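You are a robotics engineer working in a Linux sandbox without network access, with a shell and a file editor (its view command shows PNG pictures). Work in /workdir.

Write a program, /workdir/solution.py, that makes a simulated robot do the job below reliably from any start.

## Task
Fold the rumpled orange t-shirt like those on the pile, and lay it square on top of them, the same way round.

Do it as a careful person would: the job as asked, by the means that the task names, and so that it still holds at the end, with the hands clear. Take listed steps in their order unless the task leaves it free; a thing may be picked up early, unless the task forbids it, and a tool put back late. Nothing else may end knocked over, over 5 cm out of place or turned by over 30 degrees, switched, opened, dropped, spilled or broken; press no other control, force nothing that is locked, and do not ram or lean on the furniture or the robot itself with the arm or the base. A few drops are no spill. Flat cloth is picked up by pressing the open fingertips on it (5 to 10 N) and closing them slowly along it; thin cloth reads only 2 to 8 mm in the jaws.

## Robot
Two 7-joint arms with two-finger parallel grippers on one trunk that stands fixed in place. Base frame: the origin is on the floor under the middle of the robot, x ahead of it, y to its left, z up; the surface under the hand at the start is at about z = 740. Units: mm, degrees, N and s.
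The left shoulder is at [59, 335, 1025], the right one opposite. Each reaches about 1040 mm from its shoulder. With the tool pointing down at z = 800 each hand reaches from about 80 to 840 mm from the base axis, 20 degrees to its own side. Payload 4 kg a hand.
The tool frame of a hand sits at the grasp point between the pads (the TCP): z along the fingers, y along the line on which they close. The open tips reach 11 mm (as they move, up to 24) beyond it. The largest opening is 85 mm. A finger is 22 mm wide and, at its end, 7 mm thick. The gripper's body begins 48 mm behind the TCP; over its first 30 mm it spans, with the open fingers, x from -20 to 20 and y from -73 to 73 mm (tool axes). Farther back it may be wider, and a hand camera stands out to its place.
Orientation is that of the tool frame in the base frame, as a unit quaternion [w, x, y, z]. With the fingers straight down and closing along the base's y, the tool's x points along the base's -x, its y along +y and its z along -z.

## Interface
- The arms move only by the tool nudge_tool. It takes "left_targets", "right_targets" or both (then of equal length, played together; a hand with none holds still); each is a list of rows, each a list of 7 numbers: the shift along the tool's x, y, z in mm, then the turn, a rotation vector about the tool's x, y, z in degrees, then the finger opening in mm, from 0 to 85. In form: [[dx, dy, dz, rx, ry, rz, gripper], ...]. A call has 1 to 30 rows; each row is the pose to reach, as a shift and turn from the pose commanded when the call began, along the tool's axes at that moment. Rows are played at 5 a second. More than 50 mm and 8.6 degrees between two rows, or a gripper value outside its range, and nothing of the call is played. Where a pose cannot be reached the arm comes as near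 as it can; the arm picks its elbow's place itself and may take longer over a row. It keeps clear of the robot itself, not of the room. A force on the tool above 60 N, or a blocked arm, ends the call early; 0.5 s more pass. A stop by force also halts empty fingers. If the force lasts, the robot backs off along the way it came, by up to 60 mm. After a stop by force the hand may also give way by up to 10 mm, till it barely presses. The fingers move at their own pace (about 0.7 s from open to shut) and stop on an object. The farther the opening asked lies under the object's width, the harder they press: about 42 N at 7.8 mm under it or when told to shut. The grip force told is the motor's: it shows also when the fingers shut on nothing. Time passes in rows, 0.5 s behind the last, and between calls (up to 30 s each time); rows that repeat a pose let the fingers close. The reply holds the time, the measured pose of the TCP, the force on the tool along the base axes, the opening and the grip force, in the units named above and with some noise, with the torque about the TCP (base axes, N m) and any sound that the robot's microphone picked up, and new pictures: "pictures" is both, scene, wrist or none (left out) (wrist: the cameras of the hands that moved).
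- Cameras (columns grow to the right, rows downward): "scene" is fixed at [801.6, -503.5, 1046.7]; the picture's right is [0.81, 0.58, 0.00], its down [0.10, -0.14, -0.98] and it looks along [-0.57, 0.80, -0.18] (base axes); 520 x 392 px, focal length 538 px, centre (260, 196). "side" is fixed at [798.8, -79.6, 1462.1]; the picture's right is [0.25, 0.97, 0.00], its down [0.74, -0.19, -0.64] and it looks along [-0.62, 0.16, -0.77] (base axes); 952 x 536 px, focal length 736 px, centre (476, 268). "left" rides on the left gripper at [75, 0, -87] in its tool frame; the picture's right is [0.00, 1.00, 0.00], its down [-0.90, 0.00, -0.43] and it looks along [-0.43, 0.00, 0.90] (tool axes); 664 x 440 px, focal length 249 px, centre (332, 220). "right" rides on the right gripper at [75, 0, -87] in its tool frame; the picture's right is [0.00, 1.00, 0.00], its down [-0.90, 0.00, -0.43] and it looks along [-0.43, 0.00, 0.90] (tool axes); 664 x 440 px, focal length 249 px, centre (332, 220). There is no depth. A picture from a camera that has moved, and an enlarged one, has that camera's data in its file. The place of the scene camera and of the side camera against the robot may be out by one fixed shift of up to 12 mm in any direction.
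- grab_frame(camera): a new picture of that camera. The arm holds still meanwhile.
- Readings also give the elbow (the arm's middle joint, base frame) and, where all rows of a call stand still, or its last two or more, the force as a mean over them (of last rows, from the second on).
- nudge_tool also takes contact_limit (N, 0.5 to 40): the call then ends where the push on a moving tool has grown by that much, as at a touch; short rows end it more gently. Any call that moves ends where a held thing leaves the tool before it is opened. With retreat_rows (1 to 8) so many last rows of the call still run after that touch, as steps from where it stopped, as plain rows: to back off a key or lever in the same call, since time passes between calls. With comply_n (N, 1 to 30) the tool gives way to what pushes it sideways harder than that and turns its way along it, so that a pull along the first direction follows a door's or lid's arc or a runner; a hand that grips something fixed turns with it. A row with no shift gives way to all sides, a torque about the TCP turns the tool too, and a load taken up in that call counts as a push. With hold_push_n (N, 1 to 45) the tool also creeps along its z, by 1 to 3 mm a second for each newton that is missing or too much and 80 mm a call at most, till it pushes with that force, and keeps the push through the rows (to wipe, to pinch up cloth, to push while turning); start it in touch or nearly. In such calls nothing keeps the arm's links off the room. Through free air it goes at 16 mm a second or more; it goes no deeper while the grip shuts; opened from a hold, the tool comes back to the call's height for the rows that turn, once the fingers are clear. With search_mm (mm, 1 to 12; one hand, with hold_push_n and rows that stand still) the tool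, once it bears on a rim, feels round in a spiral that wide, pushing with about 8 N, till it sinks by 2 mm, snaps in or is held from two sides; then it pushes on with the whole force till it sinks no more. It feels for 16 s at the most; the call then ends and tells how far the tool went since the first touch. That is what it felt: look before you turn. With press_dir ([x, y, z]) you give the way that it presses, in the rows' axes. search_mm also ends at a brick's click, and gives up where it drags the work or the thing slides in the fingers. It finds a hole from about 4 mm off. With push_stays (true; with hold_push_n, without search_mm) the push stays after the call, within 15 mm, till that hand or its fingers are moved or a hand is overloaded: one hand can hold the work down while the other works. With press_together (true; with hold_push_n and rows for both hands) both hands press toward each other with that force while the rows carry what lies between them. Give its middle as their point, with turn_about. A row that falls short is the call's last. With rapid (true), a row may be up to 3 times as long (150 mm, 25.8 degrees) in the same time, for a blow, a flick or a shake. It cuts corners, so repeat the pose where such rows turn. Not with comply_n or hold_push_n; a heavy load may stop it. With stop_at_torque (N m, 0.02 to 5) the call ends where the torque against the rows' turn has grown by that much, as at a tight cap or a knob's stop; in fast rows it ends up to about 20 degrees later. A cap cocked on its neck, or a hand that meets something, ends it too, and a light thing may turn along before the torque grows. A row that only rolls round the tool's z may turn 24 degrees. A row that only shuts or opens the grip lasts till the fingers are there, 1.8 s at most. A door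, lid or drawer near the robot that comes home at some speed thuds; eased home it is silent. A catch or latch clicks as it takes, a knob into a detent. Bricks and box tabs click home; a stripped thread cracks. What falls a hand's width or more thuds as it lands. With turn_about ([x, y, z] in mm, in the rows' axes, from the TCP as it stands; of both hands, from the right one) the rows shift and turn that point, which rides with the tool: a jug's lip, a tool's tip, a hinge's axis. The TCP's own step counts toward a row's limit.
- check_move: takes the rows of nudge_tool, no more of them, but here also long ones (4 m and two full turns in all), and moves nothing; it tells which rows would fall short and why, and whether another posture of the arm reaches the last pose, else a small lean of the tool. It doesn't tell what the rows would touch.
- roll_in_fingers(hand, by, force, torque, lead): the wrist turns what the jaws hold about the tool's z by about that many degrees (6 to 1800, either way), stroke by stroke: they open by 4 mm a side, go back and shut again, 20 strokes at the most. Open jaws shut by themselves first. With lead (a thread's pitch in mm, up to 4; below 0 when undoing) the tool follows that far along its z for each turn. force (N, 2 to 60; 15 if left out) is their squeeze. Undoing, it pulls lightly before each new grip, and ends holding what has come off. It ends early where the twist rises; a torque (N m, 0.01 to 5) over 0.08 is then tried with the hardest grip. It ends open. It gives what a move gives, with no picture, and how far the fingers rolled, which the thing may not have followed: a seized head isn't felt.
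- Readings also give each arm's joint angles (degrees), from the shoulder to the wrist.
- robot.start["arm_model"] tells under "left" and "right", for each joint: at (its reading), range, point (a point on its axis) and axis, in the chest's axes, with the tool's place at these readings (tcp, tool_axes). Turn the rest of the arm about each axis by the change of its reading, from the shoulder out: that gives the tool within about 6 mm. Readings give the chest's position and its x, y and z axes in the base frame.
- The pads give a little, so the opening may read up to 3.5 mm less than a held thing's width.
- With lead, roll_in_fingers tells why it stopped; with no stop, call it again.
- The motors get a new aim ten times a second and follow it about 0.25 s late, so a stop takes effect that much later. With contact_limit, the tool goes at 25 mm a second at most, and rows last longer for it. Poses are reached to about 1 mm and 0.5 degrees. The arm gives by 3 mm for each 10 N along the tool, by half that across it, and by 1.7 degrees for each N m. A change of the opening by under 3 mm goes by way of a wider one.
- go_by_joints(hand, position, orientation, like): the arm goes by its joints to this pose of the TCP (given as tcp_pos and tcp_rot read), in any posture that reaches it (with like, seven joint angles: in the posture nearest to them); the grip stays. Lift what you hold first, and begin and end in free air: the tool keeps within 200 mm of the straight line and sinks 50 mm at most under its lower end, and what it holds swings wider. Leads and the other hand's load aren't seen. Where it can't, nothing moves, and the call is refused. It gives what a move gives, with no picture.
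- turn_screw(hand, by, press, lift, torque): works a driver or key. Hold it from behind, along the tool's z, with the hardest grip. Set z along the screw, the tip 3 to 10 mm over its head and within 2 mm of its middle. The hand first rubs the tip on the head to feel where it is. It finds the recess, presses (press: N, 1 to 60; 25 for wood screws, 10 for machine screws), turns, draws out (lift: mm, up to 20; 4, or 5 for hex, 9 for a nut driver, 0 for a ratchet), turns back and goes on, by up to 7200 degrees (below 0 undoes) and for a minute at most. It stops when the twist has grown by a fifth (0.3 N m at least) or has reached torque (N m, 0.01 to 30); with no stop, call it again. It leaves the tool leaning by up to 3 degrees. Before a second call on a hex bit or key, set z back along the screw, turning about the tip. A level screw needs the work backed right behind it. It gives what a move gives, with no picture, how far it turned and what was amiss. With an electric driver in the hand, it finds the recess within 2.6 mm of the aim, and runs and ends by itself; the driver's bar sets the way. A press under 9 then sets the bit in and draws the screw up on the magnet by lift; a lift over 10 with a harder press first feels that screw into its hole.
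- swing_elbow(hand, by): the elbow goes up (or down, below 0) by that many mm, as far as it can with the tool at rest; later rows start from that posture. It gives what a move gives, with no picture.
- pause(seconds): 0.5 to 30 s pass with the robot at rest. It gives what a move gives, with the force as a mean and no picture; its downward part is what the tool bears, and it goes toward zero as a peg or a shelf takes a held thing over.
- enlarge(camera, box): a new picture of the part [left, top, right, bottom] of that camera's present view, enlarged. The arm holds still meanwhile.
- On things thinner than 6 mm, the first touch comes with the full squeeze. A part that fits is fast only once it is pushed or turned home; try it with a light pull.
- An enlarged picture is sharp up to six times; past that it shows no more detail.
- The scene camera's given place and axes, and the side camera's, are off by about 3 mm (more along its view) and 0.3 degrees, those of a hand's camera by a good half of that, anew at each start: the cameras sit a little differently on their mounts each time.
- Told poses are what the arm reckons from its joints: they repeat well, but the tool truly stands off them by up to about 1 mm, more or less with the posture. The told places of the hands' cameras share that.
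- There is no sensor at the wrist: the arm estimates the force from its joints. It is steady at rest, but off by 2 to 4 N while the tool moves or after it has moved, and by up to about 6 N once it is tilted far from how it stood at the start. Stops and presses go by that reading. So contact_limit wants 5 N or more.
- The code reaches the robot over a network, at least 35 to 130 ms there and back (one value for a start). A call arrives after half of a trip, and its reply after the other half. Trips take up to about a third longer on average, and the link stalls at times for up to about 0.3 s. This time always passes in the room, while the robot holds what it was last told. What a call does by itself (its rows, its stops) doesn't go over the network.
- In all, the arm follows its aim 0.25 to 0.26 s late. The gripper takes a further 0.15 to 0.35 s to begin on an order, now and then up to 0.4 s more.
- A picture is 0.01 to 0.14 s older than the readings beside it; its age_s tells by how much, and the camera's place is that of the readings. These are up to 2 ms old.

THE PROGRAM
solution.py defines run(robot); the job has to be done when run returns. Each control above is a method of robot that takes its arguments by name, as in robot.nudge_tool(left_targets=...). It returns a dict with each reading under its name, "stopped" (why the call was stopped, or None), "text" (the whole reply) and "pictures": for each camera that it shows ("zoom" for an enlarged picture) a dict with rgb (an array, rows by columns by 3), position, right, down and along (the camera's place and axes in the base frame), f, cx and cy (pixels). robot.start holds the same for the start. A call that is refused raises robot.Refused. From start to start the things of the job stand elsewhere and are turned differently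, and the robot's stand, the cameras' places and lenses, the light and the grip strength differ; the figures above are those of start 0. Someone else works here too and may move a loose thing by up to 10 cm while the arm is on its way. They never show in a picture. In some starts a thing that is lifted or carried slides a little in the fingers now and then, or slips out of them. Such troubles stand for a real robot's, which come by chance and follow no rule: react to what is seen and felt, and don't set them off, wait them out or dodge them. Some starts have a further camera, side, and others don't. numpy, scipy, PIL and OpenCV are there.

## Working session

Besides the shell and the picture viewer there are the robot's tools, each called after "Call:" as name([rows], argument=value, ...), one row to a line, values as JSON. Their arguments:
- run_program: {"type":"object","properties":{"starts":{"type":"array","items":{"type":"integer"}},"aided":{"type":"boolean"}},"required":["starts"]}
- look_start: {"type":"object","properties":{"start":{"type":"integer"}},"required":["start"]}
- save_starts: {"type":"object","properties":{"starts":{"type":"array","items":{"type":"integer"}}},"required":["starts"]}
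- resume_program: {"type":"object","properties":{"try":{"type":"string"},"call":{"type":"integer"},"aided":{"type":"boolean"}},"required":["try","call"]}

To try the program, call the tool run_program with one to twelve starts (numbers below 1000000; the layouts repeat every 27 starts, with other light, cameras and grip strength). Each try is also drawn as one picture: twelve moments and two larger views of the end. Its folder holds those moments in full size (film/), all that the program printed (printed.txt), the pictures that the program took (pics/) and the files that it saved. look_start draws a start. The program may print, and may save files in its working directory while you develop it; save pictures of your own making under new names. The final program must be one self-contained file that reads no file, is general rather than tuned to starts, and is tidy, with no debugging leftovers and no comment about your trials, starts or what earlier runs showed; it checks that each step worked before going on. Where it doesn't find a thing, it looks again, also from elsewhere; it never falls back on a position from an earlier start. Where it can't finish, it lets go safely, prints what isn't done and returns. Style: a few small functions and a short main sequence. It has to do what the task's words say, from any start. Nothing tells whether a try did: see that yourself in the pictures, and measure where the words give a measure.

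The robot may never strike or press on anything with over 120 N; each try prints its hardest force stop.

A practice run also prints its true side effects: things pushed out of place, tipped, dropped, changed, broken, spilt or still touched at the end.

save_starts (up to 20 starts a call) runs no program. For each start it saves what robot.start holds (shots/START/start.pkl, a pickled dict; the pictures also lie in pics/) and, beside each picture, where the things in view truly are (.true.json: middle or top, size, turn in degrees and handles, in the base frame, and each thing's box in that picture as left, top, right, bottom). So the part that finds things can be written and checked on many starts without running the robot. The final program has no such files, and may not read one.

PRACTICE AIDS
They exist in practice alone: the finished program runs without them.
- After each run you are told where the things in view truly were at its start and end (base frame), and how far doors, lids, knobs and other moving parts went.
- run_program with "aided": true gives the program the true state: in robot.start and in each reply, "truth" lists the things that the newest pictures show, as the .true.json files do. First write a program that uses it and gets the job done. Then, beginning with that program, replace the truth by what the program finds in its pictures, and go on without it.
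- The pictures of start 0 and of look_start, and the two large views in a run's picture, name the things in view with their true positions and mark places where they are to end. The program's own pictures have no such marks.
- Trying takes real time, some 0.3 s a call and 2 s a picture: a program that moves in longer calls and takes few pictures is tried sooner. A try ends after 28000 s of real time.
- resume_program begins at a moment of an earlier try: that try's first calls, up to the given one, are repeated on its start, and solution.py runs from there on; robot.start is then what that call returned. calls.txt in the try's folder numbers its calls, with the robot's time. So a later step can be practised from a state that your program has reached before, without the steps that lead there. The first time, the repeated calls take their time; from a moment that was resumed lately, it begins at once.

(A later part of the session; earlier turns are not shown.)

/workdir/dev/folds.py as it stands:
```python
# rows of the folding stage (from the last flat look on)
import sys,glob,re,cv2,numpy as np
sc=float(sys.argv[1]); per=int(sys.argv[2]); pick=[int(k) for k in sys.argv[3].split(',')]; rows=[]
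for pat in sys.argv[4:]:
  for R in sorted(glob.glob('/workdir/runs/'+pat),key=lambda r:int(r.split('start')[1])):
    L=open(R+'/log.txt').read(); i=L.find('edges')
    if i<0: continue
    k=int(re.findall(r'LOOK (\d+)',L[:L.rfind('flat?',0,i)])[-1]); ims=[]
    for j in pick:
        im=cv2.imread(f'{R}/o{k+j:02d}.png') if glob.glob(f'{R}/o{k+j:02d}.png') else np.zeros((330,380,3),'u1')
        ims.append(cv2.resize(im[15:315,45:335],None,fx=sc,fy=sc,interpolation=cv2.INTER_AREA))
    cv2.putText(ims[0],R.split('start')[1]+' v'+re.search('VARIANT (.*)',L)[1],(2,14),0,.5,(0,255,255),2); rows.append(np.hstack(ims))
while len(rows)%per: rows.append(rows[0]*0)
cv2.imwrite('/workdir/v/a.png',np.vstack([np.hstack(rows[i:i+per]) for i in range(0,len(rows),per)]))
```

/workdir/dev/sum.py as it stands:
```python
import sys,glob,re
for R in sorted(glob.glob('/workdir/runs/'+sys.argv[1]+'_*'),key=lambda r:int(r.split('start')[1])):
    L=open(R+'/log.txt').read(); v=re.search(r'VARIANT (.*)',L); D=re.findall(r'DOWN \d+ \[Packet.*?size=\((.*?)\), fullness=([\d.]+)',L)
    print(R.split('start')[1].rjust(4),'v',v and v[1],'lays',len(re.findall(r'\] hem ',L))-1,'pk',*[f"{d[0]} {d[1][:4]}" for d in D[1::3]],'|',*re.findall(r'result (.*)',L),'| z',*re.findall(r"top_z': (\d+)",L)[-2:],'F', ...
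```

```bash
cd /workdir; N=$(ls runs | tail -1 | cut -c1-3); python3 dev/sum.py $N; python3 dev/tips.py $N; python3 dev/folds.py 0.68 3 4,7,8 "${N}_*"
```

```text
  29 v 0 1 lays 3 pk [235.1, 206.2] 0.88 | [3.7 7.9] [6.7 9.3] 0.903 0.038 | z 780 812 F 8.0
  31 v 0 1 lays 3 pk [235.6, 242.5] 0.89 | | z 770 770 F 7.9
  32 v 0 0 lays 3 pk [230.5, 214.9] 0.92 | [5.9 6.6] [4.6 8. ] 0.916 0.526 | z 774 811 F 8.2
  34 v 0 0 lays 3 pk [231.3, 224.2] 0.90 | | z 774 774 F 7.8
  35 v 1 0 lays 3 pk [230.8, 211.3] 0.92 | [6.8 9.4] [2.9 6.5] 0.885 -1.707 | z 774 815 F 8.2
  36 v 1 1 lays 3 pk | | z 781 786 F 8.8
  38 v 1 0 lays 4 pk [235.2, 220.6] 0.90 | [8.5 8.4] [ 9.8 16.3] 0.915 1.219 | z 769 811 F 8.5
  40 v 0 0 lays 3 pk [236.5, 214. ] 0.93 | [5.  5.4] [6.5 7.6] 0.935 -0.912 | z 772 811 F 7.7
  41 v 1 0 lays 7 pk [230. , 224.2] 0.90 | [0.5 7.7] [ 0.5 14.5] 0.905 0.931 | z 782 815 F 8.3
  43 v 0 1 lays 3 pk [231.1, 217.4] 0.92 | [ 3.1 10.6] [ 3.1 13.4] 0.918 -1.145 | z 776 813 F 8.1
  44 v 0 0 lays 3 pk | | z 780 780 F 7.6
  45 v 0 0 lays 4 pk [238. , 204.3] 0.92 | [6.9 4.9] [9.4 2.5] 0.936 2.310 | z 773 813 F 8.1
044 29  | (166,177) (139,-36,z 8) -48 -53 | (135,211) (159,-40,z12) -25 -11 | w [184 188 192 192] [235.1,206.2]
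044 31  | (138,246) (171,-22,z 7) -22 -24 | (133,188) (159, -4,z37)  12  14 | w [190 194 197 203] [235.6,242.5]
044 32  | (143,175) (155, 24,z11)  16  16 | (129,182) (145, -7,z44)  13  12 | w [189 192 198 200] [230.5,214.9]
044 34  | (143,225) (162, -2,z16) -10 -14 | (156,174) (171,  3,z39)   7   6 | w [194 200 204 202] [231.3,224.2]
044 35  | (133,190) (112, 27,z 9)  22  16 | (161,178) (170, 11,z25)  23  25 | w [184 192 198 200] [230.8,211.3]
044 38  | (139,157) (134, 34,z27)  21  21 | (139,169) (148, 25,z39)  38  39 | w [188 186 190 184] [235.2,220.6]
044 40  | (171,183) (169,  1,z 5)   3  -3 | (154,181) (143, 20,z25)  11  26 | w [179 182 190 201] [236.5,214.]
044 41  | (125,188) (138, 38,z11)  45  41 | (158,169) (154, 22,z12)  35  43 | w [186 188 192 190] [230.,224.2]
044 43  | (145,180) (149, 18,z17)  13  14 | (149,203) (173, -3,z37)  18  15 | w [183 191 197 197] [231.1,217.4]
044 45  | (135,184) (130, 32,z12)  22  22 | (145,155) (135, 36,z16)  67  68 | w [200 202 200 198] [238.,204.3]
```

View /workdir/v/a.png

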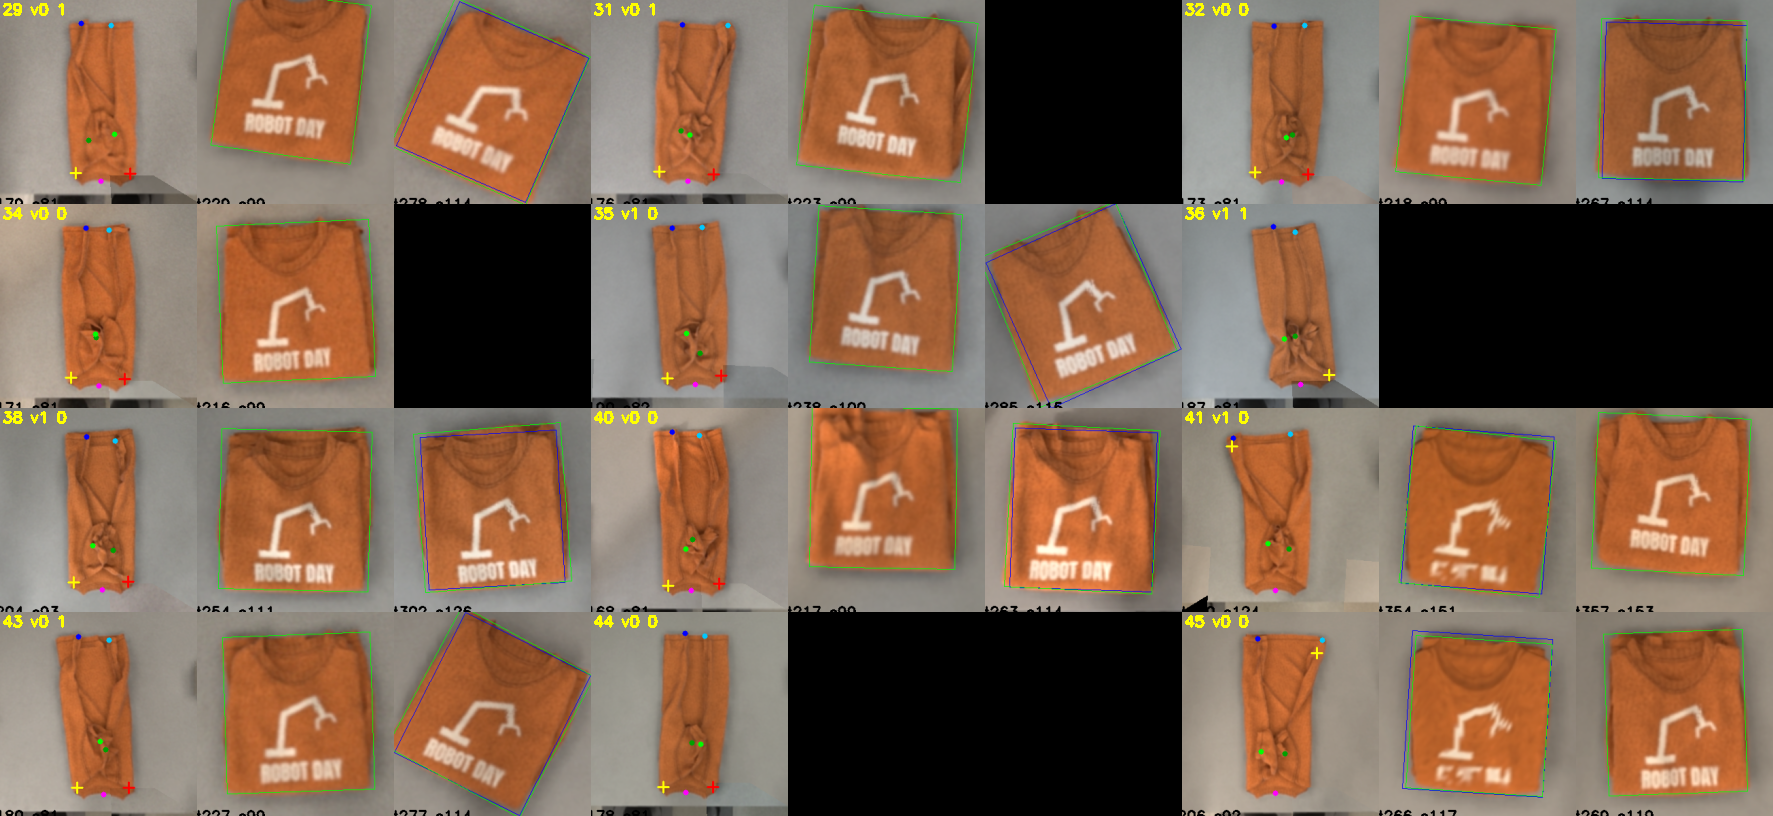

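```bash
cd /workdir && cat src/1_arms.py src/2_see.py
```

```text
"""Spread out a rumpled t-shirt, fold it like those on the pile and lay it on top of them.

Lengths are in mm and angles in degrees. A hand's place is that of its shut fingertips; its
tilt is a vector in the table's plane that tells which way the fingers lean, and how far.
"""
from dataclasses import dataclass
from itertools import combinations

import cv2
import numpy as np
from scipy import ndimage
from scipy.spatial.transform import Rotation

HANDS = ("left", "right")
SIDE = {"left": 1, "right": -1}
TABLE = 740.0
TIP = 24.0                              # from the TCP to the shut fingertips
SHOULDER = {hand: np.array([59.0, 335.0 * SIDE[hand], 1025.0]) for hand in HANDS}
UPPER_ARM, FOREARM, HAND = 420.0, 314.0, 334.0
EASY_POSTURE = [0, 15, -25, 55, 10, 100, -30]
FIELDS = {"xy": slice(0, 2), "z": 2, "yaw": 3, "tilt": slice(4, 6), "grip": 6}

BODY_WIDTH, BODY_LENGTH = 334.0, 472.0  # of the flat shirt, without its sleeves
SWING = np.linspace(0, 1, 9)[1:]        # the stages of a swing over a crease
ATTEMPTS, LAYS = 4, 16

CELL = 2.0                              # size of a cell in the top view of the table
GRID = np.stack(np.mgrid[100:1000:CELL, -900:1000:CELL], -1)


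class Setback(Exception):
    """A step did not work."""


class Missed(Setback):
    """A step did not work, but left the shirt fit for another go at it."""


def unit(v):
    return np.asarray(v, float) / max(np.linalg.norm(v), 1e-9)


def distance(a, b):
    return np.linalg.norm(np.subtract(a, b), axis=-1)


def direction(angle):
    return np.array([np.cos(np.radians(angle)), np.sin(np.radians(angle))])


def heading(v):
    return np.degrees(np.arctan2(v[1], v[0]))


def wrapped(angle):
    return (angle + 180) % 360 - 180


@dataclass
class Frame:
    """Axes on the table: the first at `angle` from the base's x, the second to the left of it."""
    origin: np.ndarray
    angle: float

    @property
    def axes(self):
        return np.array([direction(self.angle), direction(self.angle + 90)])

    def at(self, ahead, left=0.0):
        return self.origin + np.array([ahead, left]) @ self.axes

    def local(self, points):
        return (points - self.origin) @ self.axes.T

    def turned(self, angle):
        return Frame(self.origin, self.angle + angle)


# ---------------------------------------------------------------- moving the arms

def nearer_hand(place):
    return "left" if place[1] > 0 else "right"


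def leaning(tilt):
    return Rotation.from_rotvec([tilt[1], -tilt[0], 0], degrees=True)


def orientation(pose):
    """At yaw 0 the fingers close along y and the hand's camera is on the far side."""
    return leaning(pose[4:6]) * Rotation.from_euler("xz", [180, pose[3]], degrees=True)


def strain(tip, tilt):
    """1 if the arm is too short for a tip (from its shoulder) at this tilt, -1 if cramped, else 0."""
    lean = np.radians(np.linalg.norm(tilt))
    fingers = np.append(unit(tilt) * np.sin(lean), -np.cos(lean))
    wrist = tip - HAND * fingers
    span, out = np.linalg.norm(wrist), unit(wrist[:2])
    if not 275 < span < 708 + 16 * np.sin(lean):
        return 1 if span > 275 else -1
    forearm = np.arcsin(wrist[2] / span) - np.arccos((span ** 2 + FOREARM ** 2 - UPPER_ARM ** 2) / (2 * span * FOREARM))
    bend = np.degrees(forearm - np.arctan2(fingers[:2] @ out, -fingers[2])) + 90
    sideways = np.degrees(abs(fingers[:2] @ [-out[1], out[0]]))
    return 1 if np.hypot(bend, sideways / 2) > 105 else -1 if bend + sideways < 18 else 0


def within_reach(hand, pose, along=None):
    """The pose, leant (along a given line, if that helps) as little as the arm needs to reach it."""
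    tip, tilt = pose[:3] - SHOULDER[hand], pose[4:6].copy()
    tip *= min(1, 1052 / np.linalg.norm(tip))
    pointing = unit(tip[:2]) * np.degrees(np.arccos(-unit(tip)[2]))
    easier = unit(pointing - tilt)
    if along is not None and abs(easier @ along) > 0.7 and np.linalg.norm(tip[:2]) < 860:
        easier = along * np.sign(easier @ along)
    for _ in range(int(2 * distance(pointing, tilt))):
        if not (way := strain(tip, tilt)):
            break
        tilt += 0.5 * way * easier
    return np.array([*(SHOULDER[hand] + tip), pose[3], *tilt, pose[6]])


def in_steps(starts, ends, step, turn):
    """Poses for each hand from its start to its end, at most `step` and `turn` apart."""
    count = int(max(distance(starts[h][:3], ends[h][:3]) for h in ends) / step) + 1
    while True:
        poses = {h: [within_reach(h, p) for p in np.linspace(starts[h], ends[h], count + 1)[1:]] for h in ends}
        widest = max(np.degrees((orientation(a).inv() * orientation(b)).magnitude())
                     for h in ends for a, b in zip([starts[h]] + poses[h], poses[h]))
        if widest <= turn or count > 60:
            return poses
        count = int(count * widest / turn) + 1


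class Arms:
    """Both arms. A pose is the array x, y, z, yaw, tilt (two numbers), grip."""

    def __init__(self, robot):
        self.robot = robot
        self.reading = robot.start
        self.grip = {h: min(85.0, robot.start[h + "_gripper_width"]) for h in HANDS}
        self.yaw = {h: 0.0 for h in HANDS}

    def call(self, tool, **arguments):
        try:
            self.reading = getattr(self.robot, tool)(**arguments)
        except self.robot.Refused as refusal:
            raise Setback(f"a move was refused: {refusal}")
        dev_call(self, tool, arguments)  #dev
        if self.reading["stopped"] and "contact_limit" not in arguments:
            raise Setback(f"a move was stopped: {self.reading['stopped']}")

    def tool(self, hand):
        turn = Rotation.from_quat(np.roll(self.reading[hand + "_tcp_rot"], -1))
        return np.array(self.reading[hand + "_tcp_pos"], float), turn

    def pose(self, hand):
        tcp, turn = self.tool(hand)
        fingers = turn.apply([0, 0, 1])
        tilt = unit(fingers[:2]) * np.degrees(np.arccos(min(1.0, -fingers[2])))
        yaw = heading((leaning(tilt).inv() * turn).apply([1, 0, 0]))
        yaw = self.yaw[hand] + wrapped(yaw - self.yaw[hand])
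        return np.array([*(tcp + TIP * fingers), yaw, *tilt, self.grip[hand]])

    def place(self, hand):
        return self.pose(hand)[:2]

    def holding(self, least=1.2):
        return [h for h in HANDS if self.grip[h] == 0 and self.reading[h + "_gripper_width"] > least]

    def rows(self, hand, poses):
        tcp, turn = self.tool(hand)
        return [[*turn.inv().apply(p[:3] - orientation(p).apply([0, 0, TIP]) - tcp).tolist(),
                 *(turn.inv() * orientation(p)).as_rotvec(degrees=True).tolist(), float(p[6])] for p in poses]

    def move(self, ways, step=44, **options):
        """Move the hands together through waypoints, each a dict of the FIELDS that change."""
        now = {h: self.pose(h) for h in ways}
        path = {h: [] for h in ways}
        for index in range(max(map(len, ways.values()))):
            goal = {h: now[h].copy() for h in ways}
            for hand, way in ways.items():
                for field, value in way[min(index, len(way) - 1)].items():
                    goal[hand][FIELDS[field]] = value
                goal[hand] = within_reach(hand, goal[hand])
            for hand, poses in in_steps(now, goal, step, 22 if options.get("rapid") else 8).items():
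                path[hand] += poses
            now = goal
        for first in range(0, max(map(len, path.values())), 30):
            part = {h: path[h][first:first + 30] for h in ways}
            for hand in ways:
                self.yaw[hand], self.grip[hand] = part[hand][-1][[3, 6]]
            self.call("nudge_tool", **{h + "_targets": self.rows(h, part[h]) for h in ways}, **options)
            if self.reading["stopped"]:
                return
            if "hold_push_n" not in options and any(distance(part[h][-1][:3], self.pose(h)[:3]) > 20 for h in ways):
                raise Setback("an arm fell short of its aim")

    def rise_to(self, goals):
        """Take empty hands up clear of everything, and then to their waypoints."""
        self.move({h: [dict(z=max(TABLE + 220, self.pose(h)[2])), goals[h]] for h in goals}, step=80, rapid=True)

    def unwind(self, hand, pose):
        """Go to a pose in free air by the joints, into an easy posture."""
        pose = within_reach(hand, pose)
        turn, self.yaw[hand] = orientation(pose), pose[3]
        self.call("go_by_joints", hand=hand, position=(pose[:3] - turn.apply([0, 0, TIP])).tolist(),
                  orientation=np.roll(turn.as_quat(), 1).tolist(), like=EASY_POSTURE)

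    def is_wound_up(self, hand):
        return np.abs(np.subtract(self.reading[hand + "_joint angles"], EASY_POSTURE))[:5].max() > 60

    def picture(self, hand):
        return self.robot.grab_frame(camera=hand)["pictures"][hand]


# ---------------------------------------------------------------- seeing

def colours_at(picture, places, z):
    """What a hand camera shows of a grid of places at height z; NaN where they are hidden."""
    rays = np.dstack([places, np.full(places.shape[:2], z)]) - picture["position"]
    depth = np.maximum(rays @ picture["along"], 1.0)
    right, down = rays @ picture["right"] / depth, rays @ picture["down"] / depth
    column, row = (np.float32(picture[c] + picture["f"] * v - 0.5) for c, v in (("cx", right), ("cy", down)))
    smooth = cv2.GaussianBlur(np.float32(picture["rgb"]) + 1, (0, 0), 0.7)
    colours = cv2.remap(smooth, column, row, cv2.INTER_LINEAR, borderValue=[np.nan] * 3)
    behind_fingers = (down > 0.09) & (abs(right) > 0.3) & (abs(right) < 0.36 + 1.6 * down)
    colours[behind_fingers | (down > 0.52)] = np.nan
    return colours


def redness(view):
    return (view[..., 0] - view[..., 1]) / view.sum(-1)


def top_view(picture, z):
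    """The GRID at height z, in colours relative to the table's."""
    view = colours_at(picture, GRID, z)
    below = view[(abs(GRID - [600, picture["position"][1]]) < [250, 600]).all(-1) & np.isfinite(view[..., 0])]
    return view / np.median(below[redness(below) <= np.percentile(redness(below), 60)], 0)


def disc(radius):
    return cv2.getStructuringElement(cv2.MORPH_ELLIPSE, (2 * int(radius / CELL) + 1,) * 2)


def morph(mask, operation, radius):
    return cv2.morphologyEx(np.uint8(mask), operation, disc(radius)) > 0


def cloth_and_print(pictures, z):
    """Masks of the orange cloth that all pictures agree on, and of the white print on it."""
    views = np.array([top_view(picture, z) for picture in pictures])
    seen = np.array([ndimage.binary_fill_holes(morph(redness(view) > 0.14, cv2.MORPH_CLOSE, 8)) for view in views])
    cloth = morph(seen.any(0) & (seen | np.isnan(views[..., 0])).all(0), cv2.MORPH_OPEN, 6)
    return cloth, (views[..., 2] > 0.9).any(0) & morph(cloth, cv2.MORPH_ERODE, 8)


def area(mask):
    return mask.sum() * CELL ** 2


def outline(mask):
    contour = max(cv2.findContours(np.uint8(mask), cv2.RETR_EXTERNAL, cv2.CHAIN_APPROX_NONE)[0], key=len)
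    return GRID[contour[:, 0, 1], contour[:, 0, 0]]


@dataclass
class Packet(Frame):
    """A folded shirt. The origin is its middle and the first axis points to its collar."""
    size: np.ndarray
    fullness: float                     # the share of its bounding box that it fills
    jut: float                          # how far anything sticks out of its rectangle

    def covers(self, points, margin):
        return (abs(self.local(points)) < self.size / 2 + margin).all(-1)

    def is_like(self, pile, slack):
        """Whether it is square and of the pile's size. A fresh fold is puffier and measures a bit more."""
        return abs(self.size - 6 - pile.size).max() < 16 + slack and self.fullness > 0.82 and self.jut < 11 + slack


def extents(mask, frame, stations):
    """How far the mask reaches along the frame's first axis, at stations on its second."""
    ahead, left = frame.local(GRID[mask]).T
    return np.array([ahead[abs(left - station) < 3].max(initial=-50) for station in stations])


def fit_packet(mask, printed):
    """The rectangle that fits the mask. The chest print lies at the end away from the collar."""
    middle, box, angle = cv2.minAreaRect(np.float32(outline(mask)))
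    collar = middle - GRID[mask & printed].mean(0) if (mask & printed).any() else [1, 0]
    frame = Frame(np.array(middle), wrapped(angle + 90 * np.round((heading(collar) - angle) / 90)))
    stations = np.linspace(-0.35, 0.35, 25) * min(box)
    for _ in range(2):
        sides = np.array([extents(mask, frame.turned(turn), stations) for turn in (0, 180, 90, -90)])
        frame = frame.turned(-np.degrees(np.polyfit(stations, sides.mean(0), 1)[0]))
    top, bottom, left, right = np.percentile(sides, 75, axis=1)
    frame.origin, size = frame.at((top - bottom) / 2, (left - right) / 2), np.array([top + bottom, left + right])
    return Packet(frame.origin, frame.angle, size, area(mask) / np.prod(np.add(box, CELL)),
                  (abs(frame.local(outline(mask))) - size / 2).max())


def find_packets(cloth, printed):
    """A rectangle fitted to each lump of cloth; lumps that barely touch are told apart."""
    cores, count = ndimage.label(ndimage.distance_transform_edt(cloth) * CELL > 50)
    gap, nearest = ndimage.distance_transform_edt(cores == 0, return_indices=True)
    lumps = cores[tuple(nearest)] * (cloth & (gap * CELL < 80))
    return [fit_packet(lumps == k, printed) for k in range(1, count + 1)]


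def top_of(packet, pictures):
    """The height at which both hand cameras agree best on the packet's pattern."""
    places = packet.origin + np.stack(np.mgrid[-90:90:CELL, -80:80:CELL], -1) @ packet.axes

    def agreement(z):
        a, b = (colours_at(picture, places, z)[..., 2] for picture in pictures)
        seen = np.isfinite(a + b)
        return np.corrcoef(a[seen], b[seen])[0, 1] if seen.mean() > 0.2 else -1
    return max(np.arange(TABLE + 10, TABLE + 130, 2), key=agreement)


def near_edge(views, cloth):
    """The x of the table's near edge: the last long step in brightness before the cloth."""
    grey = np.log(np.hstack([view.sum(-1)[:, abs(GRID[0, :, 1]) < 300] for view in views]))
    steps = abs(np.ma.median(np.ma.masked_invalid(grey[6:] - grey[:-6]), axis=1)).filled(0)
    xs, first_cloth = GRID[3:-3, 0, 0], GRID[cloth][:, 0].min()
    found = xs[(steps > 0.08) & (xs < first_cloth - 15)]
    return found.max() if len(found) else first_cloth - 15


def free_lane(views, edge, cloth, pile):
    """Right and left bound of the widest stretch of table with nothing but the shirt on it."""
    contrast = np.fmax.reduce([abs(view - np.roll(view, 4, axis)).max(-1) for view in views for axis in (0, 1)])
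    taken = ((contrast > 0.25) & ~morph(cloth, cv2.MORPH_DILATE, 60)) | pile.covers(GRID, 5)
    xs, ys = GRID[:, 0, 0], GRID[0, :, 1]
    free = (taken[(xs > edge + 25) & (xs < edge + 550)].sum(0) < 4) & (abs(ys) < 650)
    lanes, _ = ndimage.label(free)
    return ys[lanes == 1 + np.argmax(np.bincount(lanes)[1:])][[0, -1]]


def find_corners(shirt):
    """Places just inside the corners of the outline."""
    kernel = np.float32(disc(44)) / disc(44).sum()
    rim = outline(shirt)
    cells = tuple(np.int32((rim - GRID[0, 0]) / CELL).T)
    sharpness = ndimage.gaussian_filter1d(0.5 - cv2.filter2D(np.float32(shirt), -1, kernel)[cells], 3, mode="wrap")
    peaks = (sharpness == ndimage.maximum_filter1d(sharpness, 31, mode="wrap")) & (sharpness > 0.03)
    return np.array([inside(shirt, corner, 18) for corner in rim[peaks]])


def inside(shirt, corner, depth):
    points = GRID[shirt]
    return corner + depth * unit(points[distance(points, corner) < 40].mean(0) - corner)


def find_hem(shirt):
    """The end of the outline most like a hem: how well it fits, and its frame, facing the collar."""
    points, depth = GRID[::2, ::2][shirt[::2, ::2]], 170

    def fit(angle):
        frame = Frame(np.zeros(2), angle)
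        ahead, left = frame.local(points).T
        start = np.percentile(ahead, 1) - 3
        left = left[ahead < start + depth]
        common = (abs(left - left.mean()) < BODY_WIDTH / 2).sum()
        both = len(left) + BODY_WIDTH * depth / (2 * CELL) ** 2 - common
        return common / both, Frame(frame.at(start, left.mean()), angle)
    return max(map(fit, range(-180, 180, 2)), key=lambda found: found[0])


def farthest(points, toward):
    return points[np.argmax(points @ toward)]


def flat_frame(shirt, hem):
    """Frame from the neck toward the hem if the body lies flat and whole, else None."""
    rim = hem.local(outline(shirt))
    neck = [farthest(rim[abs(rim[:, 1] - 60 * side) < 60], [1, 0]) for side in (1, -1)]
    origin = hem.at(*np.mean(neck, 0))
    frame = Frame(origin, heading(hem.at(85) - origin))
    ahead, left = np.moveaxis(frame.local(GRID), -1, 0)
    shoulders = np.interp(abs(left), [0, 35, 55, 145, 262], [26, 20, 0, 47, 88])
    body = (ahead > shoulders + 14) & (ahead < BODY_LENGTH - 30) & (abs(left) < 145)
    bounds = (ahead > shoulders - 25) & (ahead < BODY_LENGTH + 20) & (abs(left) < np.where(ahead < 240, 290, 185))
    missing, stray = area(body & ~shirt), area(shirt & ~bounds)
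    note("flat?", missing, stray, neck, frame)  #dev
    whole = missing < 600 and stray < 600 and abs(distance(*neck) - 110) < 35
    return frame if whole and abs(distance(origin, hem.origin) - BODY_LENGTH) < 22 else None
```

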